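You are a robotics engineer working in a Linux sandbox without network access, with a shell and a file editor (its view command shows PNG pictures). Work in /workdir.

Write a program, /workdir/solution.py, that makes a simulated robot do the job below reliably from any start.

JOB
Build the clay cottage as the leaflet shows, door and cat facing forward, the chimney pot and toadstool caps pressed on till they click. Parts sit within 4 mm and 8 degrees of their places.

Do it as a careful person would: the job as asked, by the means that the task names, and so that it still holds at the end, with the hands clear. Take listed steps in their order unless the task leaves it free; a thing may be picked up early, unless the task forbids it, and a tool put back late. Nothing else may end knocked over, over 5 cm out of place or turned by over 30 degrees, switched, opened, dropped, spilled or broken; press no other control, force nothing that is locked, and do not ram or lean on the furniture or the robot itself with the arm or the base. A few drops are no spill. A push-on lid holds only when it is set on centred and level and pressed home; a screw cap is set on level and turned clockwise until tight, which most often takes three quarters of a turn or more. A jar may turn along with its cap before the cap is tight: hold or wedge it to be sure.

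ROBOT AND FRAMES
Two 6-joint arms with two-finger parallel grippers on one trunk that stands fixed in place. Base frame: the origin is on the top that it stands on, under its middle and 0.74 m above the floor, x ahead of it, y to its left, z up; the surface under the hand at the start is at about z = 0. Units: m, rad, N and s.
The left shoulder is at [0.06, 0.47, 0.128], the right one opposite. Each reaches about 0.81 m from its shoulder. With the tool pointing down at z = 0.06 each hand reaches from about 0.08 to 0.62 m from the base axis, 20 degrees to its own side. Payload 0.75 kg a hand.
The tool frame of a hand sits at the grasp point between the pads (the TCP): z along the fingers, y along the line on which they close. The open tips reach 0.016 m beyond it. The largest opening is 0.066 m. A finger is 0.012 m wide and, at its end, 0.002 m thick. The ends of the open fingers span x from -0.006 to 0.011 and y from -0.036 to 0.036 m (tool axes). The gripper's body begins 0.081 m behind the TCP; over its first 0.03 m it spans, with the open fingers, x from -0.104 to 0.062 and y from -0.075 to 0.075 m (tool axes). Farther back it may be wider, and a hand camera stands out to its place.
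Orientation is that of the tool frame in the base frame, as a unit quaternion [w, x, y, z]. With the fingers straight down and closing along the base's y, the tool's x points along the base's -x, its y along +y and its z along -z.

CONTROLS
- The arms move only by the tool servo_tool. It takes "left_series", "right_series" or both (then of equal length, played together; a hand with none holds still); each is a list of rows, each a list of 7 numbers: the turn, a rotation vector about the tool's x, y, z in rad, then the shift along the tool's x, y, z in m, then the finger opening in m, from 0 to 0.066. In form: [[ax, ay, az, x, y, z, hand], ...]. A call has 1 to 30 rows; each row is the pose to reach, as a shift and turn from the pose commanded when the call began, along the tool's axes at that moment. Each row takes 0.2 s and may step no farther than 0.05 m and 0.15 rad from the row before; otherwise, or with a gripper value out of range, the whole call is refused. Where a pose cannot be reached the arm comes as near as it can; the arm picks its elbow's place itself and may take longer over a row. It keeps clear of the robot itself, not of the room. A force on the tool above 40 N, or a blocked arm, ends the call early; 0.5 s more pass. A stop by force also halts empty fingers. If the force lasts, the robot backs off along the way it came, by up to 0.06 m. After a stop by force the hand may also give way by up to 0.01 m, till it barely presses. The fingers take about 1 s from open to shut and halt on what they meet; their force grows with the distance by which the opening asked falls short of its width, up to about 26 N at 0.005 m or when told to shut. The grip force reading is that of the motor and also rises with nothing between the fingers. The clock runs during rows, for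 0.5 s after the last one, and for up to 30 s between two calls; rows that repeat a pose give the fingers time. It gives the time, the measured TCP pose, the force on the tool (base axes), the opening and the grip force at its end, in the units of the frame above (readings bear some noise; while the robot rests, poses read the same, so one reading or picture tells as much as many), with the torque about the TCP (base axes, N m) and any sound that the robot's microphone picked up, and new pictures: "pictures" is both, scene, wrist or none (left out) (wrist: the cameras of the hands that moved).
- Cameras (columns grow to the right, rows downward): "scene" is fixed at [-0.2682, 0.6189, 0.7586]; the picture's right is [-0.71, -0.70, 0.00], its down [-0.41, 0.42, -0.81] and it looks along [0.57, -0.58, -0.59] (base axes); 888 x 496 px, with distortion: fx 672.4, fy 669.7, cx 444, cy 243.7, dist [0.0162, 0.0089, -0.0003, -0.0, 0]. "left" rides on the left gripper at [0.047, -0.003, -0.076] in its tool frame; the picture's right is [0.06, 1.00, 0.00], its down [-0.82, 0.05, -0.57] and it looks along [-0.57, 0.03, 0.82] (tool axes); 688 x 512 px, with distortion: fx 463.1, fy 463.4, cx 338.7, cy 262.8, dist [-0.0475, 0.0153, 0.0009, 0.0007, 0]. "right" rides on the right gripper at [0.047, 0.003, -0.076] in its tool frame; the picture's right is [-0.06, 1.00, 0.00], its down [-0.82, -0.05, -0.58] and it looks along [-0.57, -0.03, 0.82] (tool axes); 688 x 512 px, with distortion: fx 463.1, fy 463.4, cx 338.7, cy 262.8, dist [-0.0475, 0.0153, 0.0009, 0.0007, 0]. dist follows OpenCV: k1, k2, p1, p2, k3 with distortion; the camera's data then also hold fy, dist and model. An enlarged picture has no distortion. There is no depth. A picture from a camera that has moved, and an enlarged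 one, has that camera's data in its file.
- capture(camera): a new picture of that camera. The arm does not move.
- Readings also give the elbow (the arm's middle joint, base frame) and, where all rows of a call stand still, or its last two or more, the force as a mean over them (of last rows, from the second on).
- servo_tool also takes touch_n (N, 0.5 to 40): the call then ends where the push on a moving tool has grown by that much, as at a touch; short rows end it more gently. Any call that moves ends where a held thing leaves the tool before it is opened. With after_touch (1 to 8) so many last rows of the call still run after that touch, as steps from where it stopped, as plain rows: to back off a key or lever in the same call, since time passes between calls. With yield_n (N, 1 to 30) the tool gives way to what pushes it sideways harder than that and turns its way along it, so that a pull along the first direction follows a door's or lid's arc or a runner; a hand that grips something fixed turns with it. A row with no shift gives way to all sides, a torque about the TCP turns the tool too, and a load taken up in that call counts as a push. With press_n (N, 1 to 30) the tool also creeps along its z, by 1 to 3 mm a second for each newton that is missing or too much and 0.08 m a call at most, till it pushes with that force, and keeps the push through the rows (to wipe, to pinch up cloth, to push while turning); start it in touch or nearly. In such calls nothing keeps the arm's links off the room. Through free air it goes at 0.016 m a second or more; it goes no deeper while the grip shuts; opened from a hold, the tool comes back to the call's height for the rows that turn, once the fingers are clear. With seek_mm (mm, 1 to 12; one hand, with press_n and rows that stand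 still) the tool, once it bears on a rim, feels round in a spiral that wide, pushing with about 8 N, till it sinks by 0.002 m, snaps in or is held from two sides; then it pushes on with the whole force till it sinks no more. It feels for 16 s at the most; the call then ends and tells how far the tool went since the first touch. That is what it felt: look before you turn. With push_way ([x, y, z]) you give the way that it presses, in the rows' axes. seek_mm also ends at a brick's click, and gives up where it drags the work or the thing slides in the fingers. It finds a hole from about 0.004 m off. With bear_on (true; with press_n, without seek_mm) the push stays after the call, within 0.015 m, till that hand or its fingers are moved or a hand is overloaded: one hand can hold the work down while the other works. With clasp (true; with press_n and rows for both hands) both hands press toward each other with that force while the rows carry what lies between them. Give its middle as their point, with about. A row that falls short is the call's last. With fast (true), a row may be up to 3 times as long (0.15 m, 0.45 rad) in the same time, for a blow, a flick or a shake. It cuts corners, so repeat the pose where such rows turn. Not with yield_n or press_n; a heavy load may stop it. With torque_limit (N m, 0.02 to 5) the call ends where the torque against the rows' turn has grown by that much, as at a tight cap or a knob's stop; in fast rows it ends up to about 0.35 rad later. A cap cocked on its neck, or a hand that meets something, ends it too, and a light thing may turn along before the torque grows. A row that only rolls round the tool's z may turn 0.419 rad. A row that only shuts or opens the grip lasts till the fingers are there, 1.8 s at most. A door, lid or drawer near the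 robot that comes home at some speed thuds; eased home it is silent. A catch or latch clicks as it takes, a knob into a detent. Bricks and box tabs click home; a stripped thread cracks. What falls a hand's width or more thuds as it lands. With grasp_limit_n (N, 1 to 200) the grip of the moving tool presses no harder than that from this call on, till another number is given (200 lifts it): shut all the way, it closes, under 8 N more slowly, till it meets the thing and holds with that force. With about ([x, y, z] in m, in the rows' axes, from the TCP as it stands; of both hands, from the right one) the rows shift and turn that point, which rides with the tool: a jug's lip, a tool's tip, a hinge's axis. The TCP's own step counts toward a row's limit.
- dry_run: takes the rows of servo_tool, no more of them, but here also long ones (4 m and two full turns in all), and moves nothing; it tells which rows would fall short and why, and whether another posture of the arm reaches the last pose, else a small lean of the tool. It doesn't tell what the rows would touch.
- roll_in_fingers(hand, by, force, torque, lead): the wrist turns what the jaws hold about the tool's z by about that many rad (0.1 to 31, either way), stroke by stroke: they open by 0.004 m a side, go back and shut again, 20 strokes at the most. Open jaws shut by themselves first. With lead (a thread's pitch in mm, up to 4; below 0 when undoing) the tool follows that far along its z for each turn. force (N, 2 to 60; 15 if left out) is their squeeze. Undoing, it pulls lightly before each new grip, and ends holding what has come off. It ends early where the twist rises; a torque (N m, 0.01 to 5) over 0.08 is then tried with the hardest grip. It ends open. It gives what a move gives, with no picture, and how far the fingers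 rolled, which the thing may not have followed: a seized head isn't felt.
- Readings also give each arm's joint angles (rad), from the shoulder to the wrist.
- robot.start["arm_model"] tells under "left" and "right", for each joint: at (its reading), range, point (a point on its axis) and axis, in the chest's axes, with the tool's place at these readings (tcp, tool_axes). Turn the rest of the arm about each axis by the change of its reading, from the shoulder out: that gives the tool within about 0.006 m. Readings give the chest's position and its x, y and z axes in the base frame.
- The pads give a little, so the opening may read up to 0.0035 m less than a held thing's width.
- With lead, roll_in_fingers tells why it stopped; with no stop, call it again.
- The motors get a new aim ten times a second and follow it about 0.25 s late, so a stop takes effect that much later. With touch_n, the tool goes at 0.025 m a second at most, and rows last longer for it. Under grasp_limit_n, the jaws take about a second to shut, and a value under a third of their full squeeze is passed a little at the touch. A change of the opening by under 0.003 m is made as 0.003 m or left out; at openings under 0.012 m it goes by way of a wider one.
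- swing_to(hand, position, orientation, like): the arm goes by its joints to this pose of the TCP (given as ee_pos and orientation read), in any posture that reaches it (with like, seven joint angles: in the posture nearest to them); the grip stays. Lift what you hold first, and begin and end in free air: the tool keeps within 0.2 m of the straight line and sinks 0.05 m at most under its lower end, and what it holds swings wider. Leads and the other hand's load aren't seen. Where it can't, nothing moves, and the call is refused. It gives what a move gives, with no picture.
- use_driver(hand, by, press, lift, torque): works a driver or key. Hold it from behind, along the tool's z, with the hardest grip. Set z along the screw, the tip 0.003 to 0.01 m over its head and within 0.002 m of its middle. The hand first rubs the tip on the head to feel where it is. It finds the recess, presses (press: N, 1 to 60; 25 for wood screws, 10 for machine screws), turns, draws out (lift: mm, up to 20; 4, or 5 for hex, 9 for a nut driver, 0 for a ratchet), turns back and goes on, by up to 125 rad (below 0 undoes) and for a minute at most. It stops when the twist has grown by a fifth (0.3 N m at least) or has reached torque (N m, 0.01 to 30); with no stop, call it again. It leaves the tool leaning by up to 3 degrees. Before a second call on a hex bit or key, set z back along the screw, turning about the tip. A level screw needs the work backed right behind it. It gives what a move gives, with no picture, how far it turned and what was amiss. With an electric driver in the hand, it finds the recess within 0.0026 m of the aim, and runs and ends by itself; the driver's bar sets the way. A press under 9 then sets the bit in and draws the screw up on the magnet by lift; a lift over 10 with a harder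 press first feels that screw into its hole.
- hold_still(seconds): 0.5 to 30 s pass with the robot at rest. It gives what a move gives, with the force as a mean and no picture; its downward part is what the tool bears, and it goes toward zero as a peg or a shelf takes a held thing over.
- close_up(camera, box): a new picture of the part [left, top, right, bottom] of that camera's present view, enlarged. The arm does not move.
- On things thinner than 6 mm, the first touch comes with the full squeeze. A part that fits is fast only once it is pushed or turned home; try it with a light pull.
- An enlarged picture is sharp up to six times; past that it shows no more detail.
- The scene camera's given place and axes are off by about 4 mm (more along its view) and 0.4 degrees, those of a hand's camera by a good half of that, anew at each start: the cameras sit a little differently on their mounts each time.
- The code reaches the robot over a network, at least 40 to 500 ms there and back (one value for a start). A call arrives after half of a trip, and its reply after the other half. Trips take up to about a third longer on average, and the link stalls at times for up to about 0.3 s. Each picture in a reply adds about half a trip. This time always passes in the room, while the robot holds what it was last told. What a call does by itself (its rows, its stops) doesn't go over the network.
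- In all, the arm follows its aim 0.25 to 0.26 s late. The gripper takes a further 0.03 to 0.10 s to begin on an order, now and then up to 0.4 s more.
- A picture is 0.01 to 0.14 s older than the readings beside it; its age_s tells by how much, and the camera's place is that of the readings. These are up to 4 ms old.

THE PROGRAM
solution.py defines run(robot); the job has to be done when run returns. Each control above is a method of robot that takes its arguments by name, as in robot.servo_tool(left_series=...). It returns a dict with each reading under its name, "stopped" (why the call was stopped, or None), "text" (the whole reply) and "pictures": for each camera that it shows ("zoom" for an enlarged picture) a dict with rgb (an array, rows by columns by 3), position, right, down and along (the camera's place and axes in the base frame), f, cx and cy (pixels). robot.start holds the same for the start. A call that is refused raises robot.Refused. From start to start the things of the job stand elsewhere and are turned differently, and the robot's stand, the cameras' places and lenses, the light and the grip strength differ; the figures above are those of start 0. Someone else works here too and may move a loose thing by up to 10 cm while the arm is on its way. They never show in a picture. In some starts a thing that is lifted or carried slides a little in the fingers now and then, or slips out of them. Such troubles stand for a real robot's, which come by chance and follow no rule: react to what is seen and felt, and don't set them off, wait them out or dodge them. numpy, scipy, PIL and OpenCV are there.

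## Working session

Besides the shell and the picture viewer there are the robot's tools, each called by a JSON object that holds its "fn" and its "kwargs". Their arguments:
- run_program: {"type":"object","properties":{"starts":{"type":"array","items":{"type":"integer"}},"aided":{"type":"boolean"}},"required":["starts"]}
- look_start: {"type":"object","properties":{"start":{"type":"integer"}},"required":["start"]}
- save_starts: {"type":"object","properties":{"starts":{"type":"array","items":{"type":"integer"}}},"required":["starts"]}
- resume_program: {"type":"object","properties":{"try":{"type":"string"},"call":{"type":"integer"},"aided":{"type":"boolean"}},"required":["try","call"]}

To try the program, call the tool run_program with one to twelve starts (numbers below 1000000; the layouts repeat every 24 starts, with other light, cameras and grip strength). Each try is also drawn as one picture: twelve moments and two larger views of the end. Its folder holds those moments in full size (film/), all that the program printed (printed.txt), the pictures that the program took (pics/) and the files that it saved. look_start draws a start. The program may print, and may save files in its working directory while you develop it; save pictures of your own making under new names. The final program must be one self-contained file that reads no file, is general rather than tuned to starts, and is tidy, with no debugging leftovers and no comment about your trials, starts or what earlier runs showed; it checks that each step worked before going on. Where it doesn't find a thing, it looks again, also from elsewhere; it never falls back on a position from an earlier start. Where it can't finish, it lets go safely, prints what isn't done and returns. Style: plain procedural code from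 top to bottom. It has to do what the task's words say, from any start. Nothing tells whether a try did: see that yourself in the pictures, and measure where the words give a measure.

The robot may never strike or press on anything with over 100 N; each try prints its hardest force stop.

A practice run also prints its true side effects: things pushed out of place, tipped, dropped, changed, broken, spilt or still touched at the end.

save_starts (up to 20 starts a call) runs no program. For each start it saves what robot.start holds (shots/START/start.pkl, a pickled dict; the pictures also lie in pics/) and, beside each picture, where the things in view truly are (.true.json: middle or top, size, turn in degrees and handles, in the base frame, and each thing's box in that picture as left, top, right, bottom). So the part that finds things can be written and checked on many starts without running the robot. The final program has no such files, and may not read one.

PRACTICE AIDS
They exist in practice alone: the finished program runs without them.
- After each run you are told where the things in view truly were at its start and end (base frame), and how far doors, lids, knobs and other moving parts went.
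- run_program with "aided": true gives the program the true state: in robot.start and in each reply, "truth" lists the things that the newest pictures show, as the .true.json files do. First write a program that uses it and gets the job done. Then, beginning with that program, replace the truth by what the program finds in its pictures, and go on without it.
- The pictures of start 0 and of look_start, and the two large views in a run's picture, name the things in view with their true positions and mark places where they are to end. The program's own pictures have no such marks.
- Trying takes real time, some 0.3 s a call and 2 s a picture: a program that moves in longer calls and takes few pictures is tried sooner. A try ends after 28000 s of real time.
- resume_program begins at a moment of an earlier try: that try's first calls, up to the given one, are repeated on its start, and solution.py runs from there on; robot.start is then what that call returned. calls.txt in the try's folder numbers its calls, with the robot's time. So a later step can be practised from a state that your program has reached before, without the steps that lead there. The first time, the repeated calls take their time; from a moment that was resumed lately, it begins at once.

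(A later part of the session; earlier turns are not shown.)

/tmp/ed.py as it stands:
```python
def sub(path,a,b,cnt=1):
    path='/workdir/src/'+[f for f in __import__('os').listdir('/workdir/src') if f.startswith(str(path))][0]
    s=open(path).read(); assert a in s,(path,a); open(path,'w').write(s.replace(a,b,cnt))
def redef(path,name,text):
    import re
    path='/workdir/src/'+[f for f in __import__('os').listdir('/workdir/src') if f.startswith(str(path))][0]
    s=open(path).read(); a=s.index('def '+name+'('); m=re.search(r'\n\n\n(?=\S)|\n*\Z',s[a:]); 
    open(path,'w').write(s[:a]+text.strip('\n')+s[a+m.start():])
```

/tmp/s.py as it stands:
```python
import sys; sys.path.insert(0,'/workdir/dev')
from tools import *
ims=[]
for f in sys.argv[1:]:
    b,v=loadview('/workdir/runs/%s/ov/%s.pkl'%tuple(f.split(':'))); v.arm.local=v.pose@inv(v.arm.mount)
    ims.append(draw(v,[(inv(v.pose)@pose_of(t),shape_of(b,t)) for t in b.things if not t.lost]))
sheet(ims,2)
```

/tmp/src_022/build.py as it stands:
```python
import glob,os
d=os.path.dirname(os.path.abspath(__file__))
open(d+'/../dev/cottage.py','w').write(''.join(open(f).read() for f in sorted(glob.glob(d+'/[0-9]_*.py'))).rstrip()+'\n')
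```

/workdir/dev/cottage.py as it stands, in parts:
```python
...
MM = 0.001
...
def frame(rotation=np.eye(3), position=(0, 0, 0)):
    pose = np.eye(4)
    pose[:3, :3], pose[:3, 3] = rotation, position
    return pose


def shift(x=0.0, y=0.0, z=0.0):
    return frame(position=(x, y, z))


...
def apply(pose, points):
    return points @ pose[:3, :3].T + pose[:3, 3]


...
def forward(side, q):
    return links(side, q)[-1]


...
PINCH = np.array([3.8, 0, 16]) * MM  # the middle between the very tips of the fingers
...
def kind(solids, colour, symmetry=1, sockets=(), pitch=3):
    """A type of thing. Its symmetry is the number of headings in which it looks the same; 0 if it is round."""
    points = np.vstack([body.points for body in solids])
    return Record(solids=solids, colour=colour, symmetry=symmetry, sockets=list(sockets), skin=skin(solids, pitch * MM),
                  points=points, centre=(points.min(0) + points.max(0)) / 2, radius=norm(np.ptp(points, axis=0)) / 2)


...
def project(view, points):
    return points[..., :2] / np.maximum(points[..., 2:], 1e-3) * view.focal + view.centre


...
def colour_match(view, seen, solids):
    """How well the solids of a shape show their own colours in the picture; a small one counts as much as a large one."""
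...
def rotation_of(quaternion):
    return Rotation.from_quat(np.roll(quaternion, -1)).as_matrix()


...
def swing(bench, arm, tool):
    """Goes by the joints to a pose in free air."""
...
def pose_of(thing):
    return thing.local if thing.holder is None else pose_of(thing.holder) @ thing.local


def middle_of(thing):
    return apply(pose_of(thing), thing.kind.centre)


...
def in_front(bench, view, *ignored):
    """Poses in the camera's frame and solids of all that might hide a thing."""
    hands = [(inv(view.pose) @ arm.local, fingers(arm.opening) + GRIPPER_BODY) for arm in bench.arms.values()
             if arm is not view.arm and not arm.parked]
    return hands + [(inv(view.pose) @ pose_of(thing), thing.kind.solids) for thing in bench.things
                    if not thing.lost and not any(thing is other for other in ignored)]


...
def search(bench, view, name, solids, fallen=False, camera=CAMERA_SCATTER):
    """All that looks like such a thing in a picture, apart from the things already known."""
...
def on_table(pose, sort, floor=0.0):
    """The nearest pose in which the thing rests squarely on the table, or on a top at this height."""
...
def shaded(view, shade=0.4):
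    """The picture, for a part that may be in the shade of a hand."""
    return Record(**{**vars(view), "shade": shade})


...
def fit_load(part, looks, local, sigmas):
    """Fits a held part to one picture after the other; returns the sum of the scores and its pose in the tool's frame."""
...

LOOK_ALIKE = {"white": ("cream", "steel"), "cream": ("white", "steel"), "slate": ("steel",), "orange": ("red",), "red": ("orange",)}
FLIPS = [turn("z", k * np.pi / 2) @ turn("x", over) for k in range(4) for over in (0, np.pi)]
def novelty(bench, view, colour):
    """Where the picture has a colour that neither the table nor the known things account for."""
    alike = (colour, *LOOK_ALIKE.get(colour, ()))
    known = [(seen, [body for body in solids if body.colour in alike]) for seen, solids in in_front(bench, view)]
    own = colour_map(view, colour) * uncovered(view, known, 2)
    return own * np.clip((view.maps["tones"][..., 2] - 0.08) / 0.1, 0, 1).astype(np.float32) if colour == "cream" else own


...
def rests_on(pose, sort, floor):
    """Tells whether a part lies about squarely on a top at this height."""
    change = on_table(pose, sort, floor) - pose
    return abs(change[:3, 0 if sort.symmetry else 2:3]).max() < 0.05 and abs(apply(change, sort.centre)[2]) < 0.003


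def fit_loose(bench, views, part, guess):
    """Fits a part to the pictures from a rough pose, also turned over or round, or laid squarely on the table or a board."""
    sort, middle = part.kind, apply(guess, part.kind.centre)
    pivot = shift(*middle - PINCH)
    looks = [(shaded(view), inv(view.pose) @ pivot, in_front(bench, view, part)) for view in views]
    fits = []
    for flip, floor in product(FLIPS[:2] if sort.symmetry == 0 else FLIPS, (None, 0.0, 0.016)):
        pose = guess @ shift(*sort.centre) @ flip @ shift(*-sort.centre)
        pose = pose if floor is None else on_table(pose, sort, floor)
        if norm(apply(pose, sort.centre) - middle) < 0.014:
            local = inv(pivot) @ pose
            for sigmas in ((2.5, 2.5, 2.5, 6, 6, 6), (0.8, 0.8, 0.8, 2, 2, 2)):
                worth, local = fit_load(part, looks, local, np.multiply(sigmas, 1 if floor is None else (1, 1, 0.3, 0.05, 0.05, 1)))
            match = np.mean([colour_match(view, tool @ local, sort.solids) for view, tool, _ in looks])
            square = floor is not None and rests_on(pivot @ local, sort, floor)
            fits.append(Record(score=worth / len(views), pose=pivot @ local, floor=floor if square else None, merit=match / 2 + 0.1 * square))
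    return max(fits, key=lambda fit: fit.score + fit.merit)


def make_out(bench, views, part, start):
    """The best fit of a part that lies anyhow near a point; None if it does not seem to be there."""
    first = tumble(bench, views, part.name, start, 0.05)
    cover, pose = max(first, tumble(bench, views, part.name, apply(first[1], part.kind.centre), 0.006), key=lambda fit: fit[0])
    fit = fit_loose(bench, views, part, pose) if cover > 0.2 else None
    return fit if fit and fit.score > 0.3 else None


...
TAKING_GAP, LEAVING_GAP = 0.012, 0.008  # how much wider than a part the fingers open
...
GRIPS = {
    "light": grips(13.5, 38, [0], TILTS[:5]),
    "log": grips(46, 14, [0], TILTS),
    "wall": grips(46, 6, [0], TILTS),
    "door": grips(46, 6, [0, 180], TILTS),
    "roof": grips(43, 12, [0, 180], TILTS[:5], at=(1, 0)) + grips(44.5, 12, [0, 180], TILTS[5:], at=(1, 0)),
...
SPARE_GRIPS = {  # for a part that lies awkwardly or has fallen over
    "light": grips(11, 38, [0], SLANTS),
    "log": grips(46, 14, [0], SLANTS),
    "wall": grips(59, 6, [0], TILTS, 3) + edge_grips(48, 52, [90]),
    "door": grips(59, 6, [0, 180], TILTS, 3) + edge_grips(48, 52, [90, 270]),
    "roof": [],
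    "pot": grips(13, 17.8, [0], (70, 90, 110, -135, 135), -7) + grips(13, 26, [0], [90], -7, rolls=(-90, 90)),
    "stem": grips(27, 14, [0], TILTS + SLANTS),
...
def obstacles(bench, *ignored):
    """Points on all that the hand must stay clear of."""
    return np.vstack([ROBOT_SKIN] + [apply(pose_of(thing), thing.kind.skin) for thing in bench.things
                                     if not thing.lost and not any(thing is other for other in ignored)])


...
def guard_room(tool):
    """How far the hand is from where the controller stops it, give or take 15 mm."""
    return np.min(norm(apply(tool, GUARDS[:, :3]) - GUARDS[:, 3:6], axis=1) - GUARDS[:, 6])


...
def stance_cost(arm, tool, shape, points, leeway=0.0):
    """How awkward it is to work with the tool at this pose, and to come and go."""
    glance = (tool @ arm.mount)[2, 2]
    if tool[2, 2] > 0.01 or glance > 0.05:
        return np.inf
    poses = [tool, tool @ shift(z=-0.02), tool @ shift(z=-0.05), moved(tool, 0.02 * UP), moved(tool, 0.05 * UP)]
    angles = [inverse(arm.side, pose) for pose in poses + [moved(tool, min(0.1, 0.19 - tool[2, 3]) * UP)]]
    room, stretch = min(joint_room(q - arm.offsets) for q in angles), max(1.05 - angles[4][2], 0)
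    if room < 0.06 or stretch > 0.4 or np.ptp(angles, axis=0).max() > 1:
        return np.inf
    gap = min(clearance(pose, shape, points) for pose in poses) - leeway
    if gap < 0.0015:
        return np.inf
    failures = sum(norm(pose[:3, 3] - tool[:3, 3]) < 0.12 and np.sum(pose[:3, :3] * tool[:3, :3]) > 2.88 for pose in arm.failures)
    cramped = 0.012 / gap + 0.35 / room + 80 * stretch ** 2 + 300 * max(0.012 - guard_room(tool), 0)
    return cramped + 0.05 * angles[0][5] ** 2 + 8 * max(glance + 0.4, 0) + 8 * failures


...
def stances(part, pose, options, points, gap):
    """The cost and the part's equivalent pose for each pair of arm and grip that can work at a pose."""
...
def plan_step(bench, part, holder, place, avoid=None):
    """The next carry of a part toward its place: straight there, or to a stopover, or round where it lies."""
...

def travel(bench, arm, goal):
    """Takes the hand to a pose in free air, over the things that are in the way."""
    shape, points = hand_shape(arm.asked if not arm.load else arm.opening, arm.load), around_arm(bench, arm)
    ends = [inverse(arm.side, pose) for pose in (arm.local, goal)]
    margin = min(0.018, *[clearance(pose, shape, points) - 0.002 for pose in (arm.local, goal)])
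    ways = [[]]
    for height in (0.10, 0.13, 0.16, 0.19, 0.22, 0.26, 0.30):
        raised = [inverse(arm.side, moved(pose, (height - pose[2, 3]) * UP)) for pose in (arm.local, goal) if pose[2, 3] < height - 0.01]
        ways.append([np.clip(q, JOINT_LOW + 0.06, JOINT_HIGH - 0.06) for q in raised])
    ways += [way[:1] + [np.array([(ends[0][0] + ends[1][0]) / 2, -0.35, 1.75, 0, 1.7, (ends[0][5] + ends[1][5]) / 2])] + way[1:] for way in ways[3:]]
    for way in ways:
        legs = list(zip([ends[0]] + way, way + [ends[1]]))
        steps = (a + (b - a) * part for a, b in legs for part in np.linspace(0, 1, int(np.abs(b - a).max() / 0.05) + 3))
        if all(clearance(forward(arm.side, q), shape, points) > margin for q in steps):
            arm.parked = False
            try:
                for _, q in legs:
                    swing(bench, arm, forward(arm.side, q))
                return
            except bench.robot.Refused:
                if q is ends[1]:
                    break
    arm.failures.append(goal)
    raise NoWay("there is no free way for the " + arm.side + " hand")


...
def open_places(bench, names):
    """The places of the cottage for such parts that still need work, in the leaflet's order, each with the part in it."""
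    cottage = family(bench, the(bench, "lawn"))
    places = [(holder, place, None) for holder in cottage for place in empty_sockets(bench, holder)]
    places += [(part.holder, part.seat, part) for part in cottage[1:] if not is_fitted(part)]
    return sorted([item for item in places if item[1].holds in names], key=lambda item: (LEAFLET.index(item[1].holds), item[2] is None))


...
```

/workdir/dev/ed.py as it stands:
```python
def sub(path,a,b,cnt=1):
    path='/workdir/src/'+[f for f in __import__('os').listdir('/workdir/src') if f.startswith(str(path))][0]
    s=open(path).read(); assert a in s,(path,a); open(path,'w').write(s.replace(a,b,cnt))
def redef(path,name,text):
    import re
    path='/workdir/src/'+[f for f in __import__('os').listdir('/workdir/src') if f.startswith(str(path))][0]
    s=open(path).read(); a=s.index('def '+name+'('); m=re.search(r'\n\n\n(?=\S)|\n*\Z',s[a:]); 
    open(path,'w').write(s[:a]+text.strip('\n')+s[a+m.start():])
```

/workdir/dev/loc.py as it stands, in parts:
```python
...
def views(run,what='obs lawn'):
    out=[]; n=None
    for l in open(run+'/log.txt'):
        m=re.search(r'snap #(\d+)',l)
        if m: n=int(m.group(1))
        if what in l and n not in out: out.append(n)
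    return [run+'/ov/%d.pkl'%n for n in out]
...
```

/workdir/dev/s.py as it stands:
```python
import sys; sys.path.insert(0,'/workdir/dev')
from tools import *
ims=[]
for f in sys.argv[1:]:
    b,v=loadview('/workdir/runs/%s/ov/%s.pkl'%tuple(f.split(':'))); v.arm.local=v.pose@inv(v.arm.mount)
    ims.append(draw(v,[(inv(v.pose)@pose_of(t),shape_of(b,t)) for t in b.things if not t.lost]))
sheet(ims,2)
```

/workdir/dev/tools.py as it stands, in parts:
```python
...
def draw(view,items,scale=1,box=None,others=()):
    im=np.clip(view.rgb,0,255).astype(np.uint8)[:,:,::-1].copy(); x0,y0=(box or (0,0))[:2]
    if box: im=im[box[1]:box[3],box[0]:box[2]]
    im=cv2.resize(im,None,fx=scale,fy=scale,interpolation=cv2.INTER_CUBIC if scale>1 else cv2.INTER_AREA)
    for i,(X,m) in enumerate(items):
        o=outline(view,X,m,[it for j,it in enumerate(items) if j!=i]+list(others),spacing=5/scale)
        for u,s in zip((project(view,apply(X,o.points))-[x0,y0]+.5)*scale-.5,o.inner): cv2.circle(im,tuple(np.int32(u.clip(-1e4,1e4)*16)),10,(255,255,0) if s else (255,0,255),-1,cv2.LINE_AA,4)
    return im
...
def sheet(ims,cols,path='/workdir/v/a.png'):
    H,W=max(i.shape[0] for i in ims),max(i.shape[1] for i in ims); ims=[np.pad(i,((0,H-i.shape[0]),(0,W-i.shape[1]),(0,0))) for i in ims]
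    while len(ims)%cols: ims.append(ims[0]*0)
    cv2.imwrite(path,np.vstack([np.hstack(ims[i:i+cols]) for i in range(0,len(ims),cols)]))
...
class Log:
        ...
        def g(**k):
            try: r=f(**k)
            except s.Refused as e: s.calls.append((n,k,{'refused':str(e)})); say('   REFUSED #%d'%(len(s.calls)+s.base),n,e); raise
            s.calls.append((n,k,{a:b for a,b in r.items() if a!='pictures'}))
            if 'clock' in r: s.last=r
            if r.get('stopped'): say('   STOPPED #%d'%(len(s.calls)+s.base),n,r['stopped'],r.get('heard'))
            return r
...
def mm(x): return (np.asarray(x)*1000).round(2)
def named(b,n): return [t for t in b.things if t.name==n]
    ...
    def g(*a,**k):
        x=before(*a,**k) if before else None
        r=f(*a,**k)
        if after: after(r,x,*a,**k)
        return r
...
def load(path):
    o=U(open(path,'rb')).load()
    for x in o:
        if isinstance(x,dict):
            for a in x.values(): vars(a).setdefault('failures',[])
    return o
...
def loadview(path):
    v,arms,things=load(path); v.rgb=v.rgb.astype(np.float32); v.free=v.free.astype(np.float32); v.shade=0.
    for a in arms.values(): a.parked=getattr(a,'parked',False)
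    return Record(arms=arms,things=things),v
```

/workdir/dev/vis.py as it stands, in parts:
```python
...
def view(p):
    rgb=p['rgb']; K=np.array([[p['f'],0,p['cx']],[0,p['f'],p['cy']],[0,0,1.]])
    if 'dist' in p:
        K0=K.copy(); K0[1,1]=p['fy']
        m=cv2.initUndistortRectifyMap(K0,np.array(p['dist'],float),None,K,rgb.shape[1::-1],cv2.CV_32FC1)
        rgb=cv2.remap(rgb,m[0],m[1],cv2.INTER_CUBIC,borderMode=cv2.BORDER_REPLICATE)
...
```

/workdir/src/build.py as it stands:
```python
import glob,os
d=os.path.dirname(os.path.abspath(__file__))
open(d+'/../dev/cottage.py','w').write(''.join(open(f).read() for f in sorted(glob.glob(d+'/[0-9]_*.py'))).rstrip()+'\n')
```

```bash
cd /workdir; cat > dev/why.py <<'EOF'
"""why.py RUN_start:CALL:name : plans for a loose part from the first saved picture state at or after the call"""
import os; os.environ['OMP_NUM_THREADS']=os.environ['OPENBLAS_NUM_THREADS']='1'
import sys; sys.path.insert(0,'/workdir/dev')
from tools import *
def state(run,call):
    k=min(int(f[:-4]) for f in os.listdir('/workdir/runs/%s/st'%run) if int(f[:-4])>=call)
    arms,things=load('/workdir/runs/%s/st/%d.pkl'%(run,k))
    for a in arms.values(): a.failures=[]
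    return Record(arms=arms,things=things,robot=Record(Refused=KeyError))
if __name__=='__main__':
  for a in sys.argv[1:]:
    run,call,name=a.split(':'); b=state(run,int(call)); t0=time.time()
    part=min([t for t in named(b,name) if t.holder is None],key=lambda t:pose_of(t)[2,2]); part.lost=False
    h,pl,_=[x for x in open_places(b,[name]) if x[2] is None][0]; pts=obstacles(b,part)
    opts=list(product(b.arms.values(),GRIPS[name]+SPARE_GRIPS[name])); tk=stances(part,pose_of(part),opts,pts,TAKING_GAP)
    tl=lambda g:round(np.degrees(np.arctan2(g.tool[0,2],-g.tool[2,2])))
    print(a,mm(middle_of(part)).round(),'axis',pose_of(part)[:3,2].round(2),'taking',[(s.arm.side[0],tl(s.grip),round(s.cost)) for s in tk],'free',[(s.arm.side[0],tl(s.grip)) for s in stances(part,pose_of(part),opts,pts[:1],TAKING_GAP)])
    try: r=plan_step(b,part,h,pl); print('   plan',r[0].arm.side,tl(r[0].grip),round(r[0].cost),r[1] and r[1].name,mm(r[2].seat[:3,3]).round(),r[2].seat[:3,2].round(1),'%.0fs'%(time.time()-t0))
    except Trouble as e: print('  ',e,'%.0fs'%(time.time()-t0))
EOF
timeout 550 python3 dev/why.py 031_start4:841:stem 031_start10:1045:stem 031_start11:1339:stem 031_start11:201:log 031_start2:287:log 031_start10:977:pot 031_start0:56:light 2>&1 | cut -c1-330; grep -A14 "plan pot right cost 32.7" runs/031_start2/log.txt | cut -c1-150 | head -20;  grep -A7 "plan light" runs/031_start1/log.txt | sed -n 9,17p | cut -c1-150
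```

```text
031_start4:841:stem [ 412. -125.    6.] axis [0.66 0.75 0.  ] taking [] free [('r', 90)]
   no hand can carry the stem to its place 28s
031_start10:1045:stem [286. -37.  21.] axis [ 1.   -0.03  0.  ] taking [] free [('l', -90), ('l', 90), ('r', -55), ('r', 55), ('r', -90), ('r', 90)]
   no hand can carry the stem to its place 39s
031_start11:1339:stem [ 319. -208.   22.] axis [-0.98 -0.18  0.  ] taking [] free [('r', -45), ('r', 45), ('r', -55), ('r', 55), ('r', -35), ('r', -90), ('r', 90)]
   no hand can carry the stem to its place 38s
031_start11:201:log [ 155. -184.    7.] axis [-0.77 -0.63  0.01] taking [] free [('r', -45), ('r', 45), ('r', -55), ('r', 55), ('r', -35), ('r', -90), ('r', 90)]
   no hand can carry the log to its place 11s
031_start2:287:log [ 505. -211.   51.] axis [ 0.01 -1.    0.02] taking [] free [('r', 30), ('r', -45), ('r', 45), ('r', -55), ('r', 55), ('r', -35), ('r', 35), ('r', -90), ('r', 90)]
   no hand can carry the log to its place 11s
031_start10:977:pot [ 213. -158.   13.] axis [ 0.    0.01 -1.  ] taking [] free [('l', -135), ('l', 135), ('r', -135), ('r', 135)]
   no hand can carry the pot to its place 18s
031_start0:56:light [135. -65.  22.] axis [ 0.48  0.69 -0.54] taking [] free [('l', -90), ('l', 90), ('r', -90), ('r', 90)]
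   no hand can carry the light to its place 17s
 plan pot right cost 32.7 grip 135.0 to None [138.5  -11.26   9.5 ] cpu 29.2
  pick pot #793 t=1531
   snap #795 right
    obs pot s0.62 n77 sh0.68 st1.4 [0.  0.1 0.8] [ 0.1  0.4 -0. ] 
      glide #797 free by [ 8.2 -3.1 -8.8] miss [-1.1  1.2 -1.3] F [-1.2, 1.0, 2.8] 
      glide #798 free by [ 11.7  -5.2 -10. ] miss [-0.9  1.  -0.1] F [-1.0, 0.7, 3.0] 
      glide #799 free by [ 8.8 -4.  -8.4] miss [-0.3  0.4 -0.2] F [-0.9, 1.1, 2.0] 
      glide #801 TOUCH by [0. 0. 8.] miss [ 0.1  0.  -0.1] F [-0.6, 1.3, -3.6] 
      glide #802 free by [ 0.  0. 25.] miss [-0.1  0.3 -0.4] F [0.0, 0.1, -4.4] 
   snap #803 right
    load pot True w16.7 | 0.61 [0.1 0.  0.1] [ 0.   0.1 -0. ] | 0.63 [0.1 0.  0.2] [ 0. -0.  0.]
  put pot #803 t=1574
   REFUSED #804 swing_to it found no way there; nothing moved
 TROUBLE #804 there is no free way for the right hand
      glide #805 TOUCH by [ 0.  0. 45.] miss [-0.5 -0.2 -1.1] F [0.0, 0.9, -4.6] 
--
 plan light left cost 23.4 grip 90.0 to None [101.21  11.57  19.  ] cpu 36.2
  pick light #56 t=106
   snap #59 left
    obs light s0.12 n111 sh0.79 st1.0 [ 1.2 -0.9  0.3] [-0.1 -0.4 -0.3] 
    obs light s0.12 n111 sh0.79 st1.0 [ 0.9 -1.   0.2] [-0.1 -0.5 -0.4] (7, 6)
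 TROUBLE #59 the light is not where it was
      glide #60 TOUCH by [ 0.  0. 45.] miss [ 0.5  0.6 -0.9] F [2.3, -3.0, -3.8] 
BRING ['light'] #60
```

```bash
cd /workdir; grep -h REFUSED runs/029_*/log.txt runs/031_*/log.txt | sed -E 's/#[0-9]+//' | sort | uniq -c; cat > /tmp/t.py <<'EOF'
import sys; sys.path.insert(0,'/workdir/dev')
from tools import *
for f in sorted(glob.glob('/workdir/runs/0[23][91]_start*/calls.pkl')):
    calls=pickle.load(open(f,'rb')); seen=set()
    for i,(n,k,r) in enumerate(calls):
        if 'refused' in r and n=='swing_to':
            last=[c[2] for c in calls[:i] if 'clock' in c[2]][-1]; s=k['hand']; key=tuple(np.round(k['position'],2))
            if key in seen: continue
            seen.add(key); tool=frame(rotation_of(k['orientation']),k['position'])
            print(f.split('/')[-2],i,s[0],'from',np.delete(last[s+'_joint angles'],2),'to',np.delete(k['like'],2),mm(k['position']).round(),'guard %.0f'%(1e3*guard_room(tool)))
EOF
python3 /tmp/t.py | cut -c1-200 | head -24
```

```text
     35    REFUSED  swing_to it found no way there; nothing moved
029_start13 309 r from [ 1.4   0.75  0.62 -0.49  1.63 -1.85] to [0.54 0.05 1.69 0.54 1.47 1.25] [ 316. -195.  203.] guard 250
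029_start13 311 r from [ 1.4   0.88  0.37 -0.51  1.82 -1.97] to [0.54 0.04 1.61 0.54 1.56 1.29] [ 315. -196.  233.] guard 265
029_start13 313 r from [ 1.4   0.87  0.36 -0.52  1.9  -2.02] to [0.54 0.03 1.48 0.54 1.67 1.36] [ 313. -196.  273.] guard 288
029_start13 315 r from [ 1.4   0.83  0.33 -0.54  1.97 -2.06] to [0.54 0.04 1.33 0.56 1.79 1.43] [ 312. -197.  313.] guard 314
029_start21 483 l from [ 0.69  0.58  1.1  -0.23  1.2  -2.39] to [1.   0.39 1.35 0.34 1.27 1.81] [271.  19. 144.] guard 210
029_start21 485 l from [ 0.69  0.58  1.02 -0.23  1.29 -2.41] to [1.   0.38 1.27 0.33 1.36 1.85] [271.  20. 174.] guard 225
029_start21 487 l from [ 0.69  0.58  0.9  -0.23  1.4  -2.44] to [1.   0.37 1.18 0.33 1.45 1.88] [270.  20. 204.] guard 239
029_start21 489 l from [ 0.69  0.61  0.76 -0.23  1.51 -2.46] to [1.   0.38 1.07 0.32 1.55 1.91] [270.  21. 234.] guard 247
029_start21 491 l from [ 0.69  0.72  0.43 -0.23  1.74 -2.52] to [1.   0.41 0.89 0.33 1.69 1.96] [270.  21. 274.] guard 262
029_start21 493 l from [ 0.69  0.76  0.39 -0.23  1.88 -2.55] to [1.   0.5  0.6  0.34 1.88 2.03] [269.  22. 315.] guard 280
029_start22 478 l from [ 1.17  0.27  1.57  0.58  1.19 -1.54] to [1.14 0.6  1.11 0.87 1.02 1.77] [ 196. -133.  178.] guard 170
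031_start11 1205 r from [ 1.77  0.    2.15 -0.76  0.94  1.72] to [ 1.25  0.56  1.3   0.55  1.5  -2.02] [108.   2. 100.] guard 54
031_start11 1311 r from [ 1.54  0.39  1.46 -0.34  1.99  2.7 ] to [ 1.42  0.43  1.37 -0.82  1.46 -1.32] [270. -35. 169.] guard 149
031_start11 1313 r from [ 1.54  0.37  1.4  -0.36  2.07  2.67] to [ 1.42  0.41  1.3  -0.81  1.53 -1.39] [271. -36. 200.] guard 162
031_start11 1315 r from [ 1.54  0.36  1.32 -0.38  2.07  2.63] to [ 1.42  0.4   1.22 -0.81  1.59 -1.45] [271. -36. 230.] guard 170
031_start11 1317 r from [ 1.54  0.36  1.19 -0.41  2.07  2.57] to [ 1.42  0.4   1.09 -0.82  1.69 -1.55] [271. -38. 270.] guard 186
031_start11 1319 r from [ 1.54  0.36  1.03 -0.48  2.08  2.49] to [ 1.42  0.43  0.91 -0.84  1.79 -1.66] [270. -39. 310.] guard 206
031_start2 100 r from [ 1.15  0.09  2.23  1.45  0.69 -2.02] to [1.07 0.28 1.74 0.64 1.29 1.15] [148. -68. 106.] guard 113
031_start2 313 r from [ 0.76 -0.07  2.47  1.46  0.4  -1.87] to [0.57 0.16 1.97 0.97 0.98 1.31] [ 329. -135.  119.] guard 203
031_start2 315 r from [ 0.76 -0.19  2.4   1.09  0.46 -1.46] to [0.57 0.39 1.61 0.79 1.41 1.09] [ 333. -129.  118.] guard 265
031_start2 317 r from [ 0.76 -0.29  2.32  0.84  0.56 -1.18] to [ 0.7  -0.03  2.22  1.12  0.48  1.64] [ 322. -138.  119.] guard 153
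031_start2 803 r from [ 1.79  0.09  2.35 -0.64  1.27 -0.57] to [ 1.53  0.16  2.07 -1.12  0.35  1.51] [142.  -1.  90.] guard 39
031_start4 1016 r from [ 1.31 -0.26  2.71 -1.4   0.52  1.98] to [ 1.26 -0.15  2.47 -1.17  0.69 -1.27] [ 266. -207.   87.] guard 82
031_start4 1085 r from [1.27 0.74 1.02 0.31 0.71 2.66] to [ 1.47  0.11  2.01 -0.83  0.9  -1.47] [215. -83. 110.] guard 102
```

```bash
cd /workdir; ls runs/031_start0/ov | sort -n | sed -n 16,30p | tr '\n' ' '; python3 dev/s.py 031_start1:59 031_start0:75 && python3 -c "
import cv2
i=cv2.imread('v/a.png'); cv2.imwrite('v/a.png',i[:300])"
```

```text
75.pkl 79.pkl 81.pkl 83.pkl 85.pkl 87.pkl 95.pkl 99.pkl 100.pkl 104.pkl 105.pkl 109.pkl 110.pkl 
```

View /workdir/v/a.png

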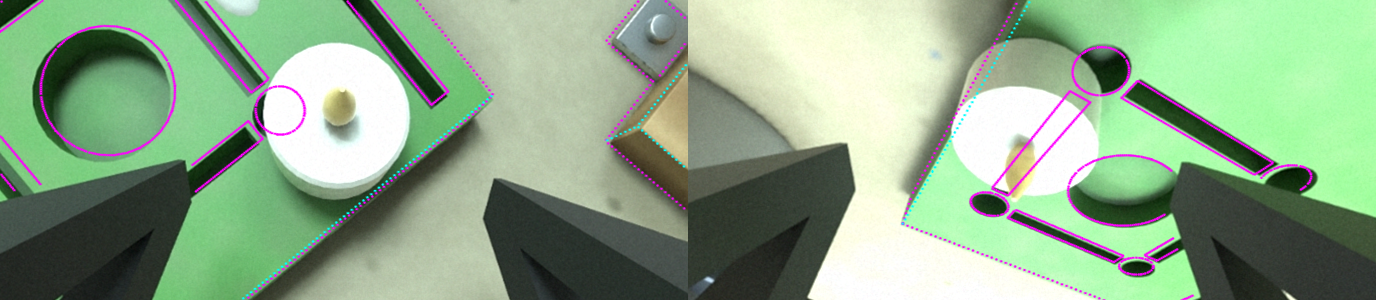

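```bash
cd /workdir; cat > /tmp/e.py <<'EOF'
import sys; sys.path.insert(0,'/workdir/dev')
from ed import *
sub(5,'''    alike = (colour, *LOOK_ALIKE.get(colour, ()))
''','''    alike = (colour, "white", *LOOK_ALIKE.get(colour, ()))
''')
sub(5,'LOOK_ALIKE = {"white": ("cream", "steel"), "cream": ("white", "steel"),','LOOK_ALIKE = {"white": ("cream", "steel"), "cream": ("steel",),')
redef(5,'fit_loose','''
def fit_loose(bench, views, part, guess):
    """Fits a part to the pictures from a rough pose, also turned over or round, or set squarely on the table or a board."""
    sort, middle = part.kind, apply(guess, part.kind.centre)
    pivot = shift(*middle - PINCH)
    looks = [(shaded(view), inv(view.pose) @ pivot, in_front(bench, view, part)) for view in views]
    poses = [guess @ shift(*sort.centre) @ flip @ shift(*-sort.centre) for flip in (FLIPS if sort.symmetry else FLIPS[:2])]
    poses += [] if sort.symmetry else [shift(*middle - sort.centre)]
    fits = []
    for pose, floor in product(poses, (None, 0.0, 0.016)):
        pose = pose if floor is None else on_table(pose, sort, floor)
        if norm(apply(pose, sort.centre) - middle) < 0.02:
            local = inv(pivot) @ pose
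            for sigmas in ((3.5, 3.5, 3.5, 6, 6, 6), (0.8, 0.8, 0.8, 2, 2, 2)):
                worth, local = fit_load(part, looks, local, np.multiply(sigmas, 1 if floor is None else (1, 1, 0.3, 0.05, 0.05, 1)))
            match = np.mean([colour_match(view, tool @ local, sort.solids) for view, tool, _ in looks])
            square = floor is not None and rests_on(pivot @ local, sort, floor)
            fits.append(Record(score=worth / len(views), pose=pivot @ local, floor=floor if square else None, merit=match / 2 + 0.1 * square))
    return max(fits, key=lambda fit: fit.score + fit.merit)
''')
sub(6,'''    cramped = 0.012 / gap''','''    if failures > 2:
        return np.inf
    cramped = 0.012 / gap''')
sub(6,'(70, 90, 110, -135, 135), -7)','(70, 90, 110, -125, 125, -135, 135, -145, 145), -7)')
sub(6,'''                for _, q in legs:
                    swing(bench, arm, forward(arm.side, q))
                return
            except bench.robot.Refused:
                if q is ends[1]:
                    break
''','''                for start, end in legs:
                    swing_between(bench, arm, start, end)
                return
            except bench.robot.Refused:
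                if end is ends[1]:
                    break
''')
sub(6,'''def travel(''','''def swing_between(bench, arm, start, end):
    """Swings from these joint angles to those. A wide swing that the controller refuses is made in steps."""
    try:
        swing(bench, arm, forward(arm.side, end))
    except bench.robot.Refused:
        if abs(end - start).max() < 1.2:
            raise
        for part in (1 / 3, 2 / 3, 1):
            swing(bench, arm, forward(arm.side, start + (end - start) * part))


def travel(''')
EOF
python3 /tmp/e.py; python3 src/build.py
cat > dev/refind.py <<'EOF'
"""refind.py name RUN_start... : repeats make_out on the saved views of the first find after each drop"""
import os,re; os.environ['OMP_NUM_THREADS']=os.environ['OPENBLAS_NUM_THREADS']='1'
import sys; sys.path.insert(0,'/workdir/dev')
from tools import *
ims=[]
for run in sys.argv[2:]:
    snaps=[]; armed=False
    for l in open('/workdir/runs/%s/log.txt'%run):
        if 'snap #' in l: snaps.append(int(re.search(r'#(\d+)',l)[1]))
        if l.startswith('DROP'): armed=l.split()[1] in sys.argv[1].split(',')
        if armed and ' OUT ' in l and not l.strip().endswith('None'):
            armed=False; name=l.split()[1]; start=np.array([float(x) for x in re.search(r'\[(.*?)\]',l)[1].split()])*MM
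            vs=[loadview('/workdir/runs/%s/ov/%d.pkl'%(run,k)) for k in snaps[-4:] if os.path.exists('/workdir/runs/%s/ov/%d.pkl'%(run,k))]
            b=vs[0][0]; views=[v for _,v in vs]; p=[t for t in b.things if t.name==name and t.lost][0]
            for a in b.arms.values(): a.parked=True
            r=make_out(b,views,p,start)
            print(run,name,r and ('%.2f'%r.score,r.floor,mm(apply(r.pose,p.kind.centre)).round().tolist(),'tilt %.0f'%np.degrees(np.arccos(r.pose[2,2].clip(-1,1)))),flush=True)
            for v in views[-2:] if r else []:
                u=project(v,apply(inv(v.pose)@r.pose,p.kind.centre)).astype(int).clip(60,[628,452]); ims.append(draw(v,[(inv(v.pose)@r.pose,p.kind.solids)],1,(u[0]-60,u[1]-60,u[0]+60,u[1]+60)))
sheet(ims,10)
EOF
timeout 560 python3 dev/refind.py light,cap,pot 031_start{0,1,2,4,10,11}
```

```text
031_start0 light ('0.60', 0.016, [131.0, -71.0, 34.0], 'tilt 1')
031_start1 light ('0.59', 0.016, [323.0, -32.0, 33.0], 'tilt 1')
031_start2 light ('0.54', 0.0, [249.0, 37.0, 19.0], 'tilt 88')
031_start2 pot ('0.62', 0.0, [143.0, -254.0, 13.0], 'tilt 180')
031_start4 light ('0.47', 0.0, [41.0, 152.0, 20.0], 'tilt 0')
031_start4 pot ('0.71', 0.0, [40.0, -113.0, 10.0], 'tilt 90')
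031_start4 cap None
031_start10 light ('0.45', 0.0, [118.0, 131.0, 19.0], 'tilt 0')
031_start10 pot ('0.61', 0.0, [213.0, -158.0, 11.0], 'tilt 180')
031_start10 cap ('0.54', None, [347.0, -315.0, 18.0], 'tilt 29')
031_start11 light ('0.43', 0.0, [71.0, 141.0, 16.0], 'tilt 0')
031_start11 pot ('0.39', None, [155.0, -349.0, 12.0], 'tilt 144')
```

```bash
cd /workdir; cat solution.py; python3 src/build.py; wc -l dev/cottage.py src/*; ls runs | tail -20
```

```text
import sys; sys.path.insert(0,'/workdir/dev')
import devrun, drops
def run(robot): devrun.go(robot,None,drops.hook)
  1967 dev/cottage.py
   144 src/1_geometry.py
   175 src/2_shapes.py
   202 src/3_vision.py
   134 src/4_arms.py
   470 src/5_world.py
   252 src/6_plans.py
   438 src/7_handling.py
   152 src/8_job.py
     3 src/build.py
  3937 total
025_start21
025_start22
026_start21
027_start21
028_start21
029_start13
029_start15
029_start16
029_start17
029_start21
029_start22
029_start23
029_start9
030_start23
031_start0
031_start1
031_start10
031_start11
031_start2
031_start4
```

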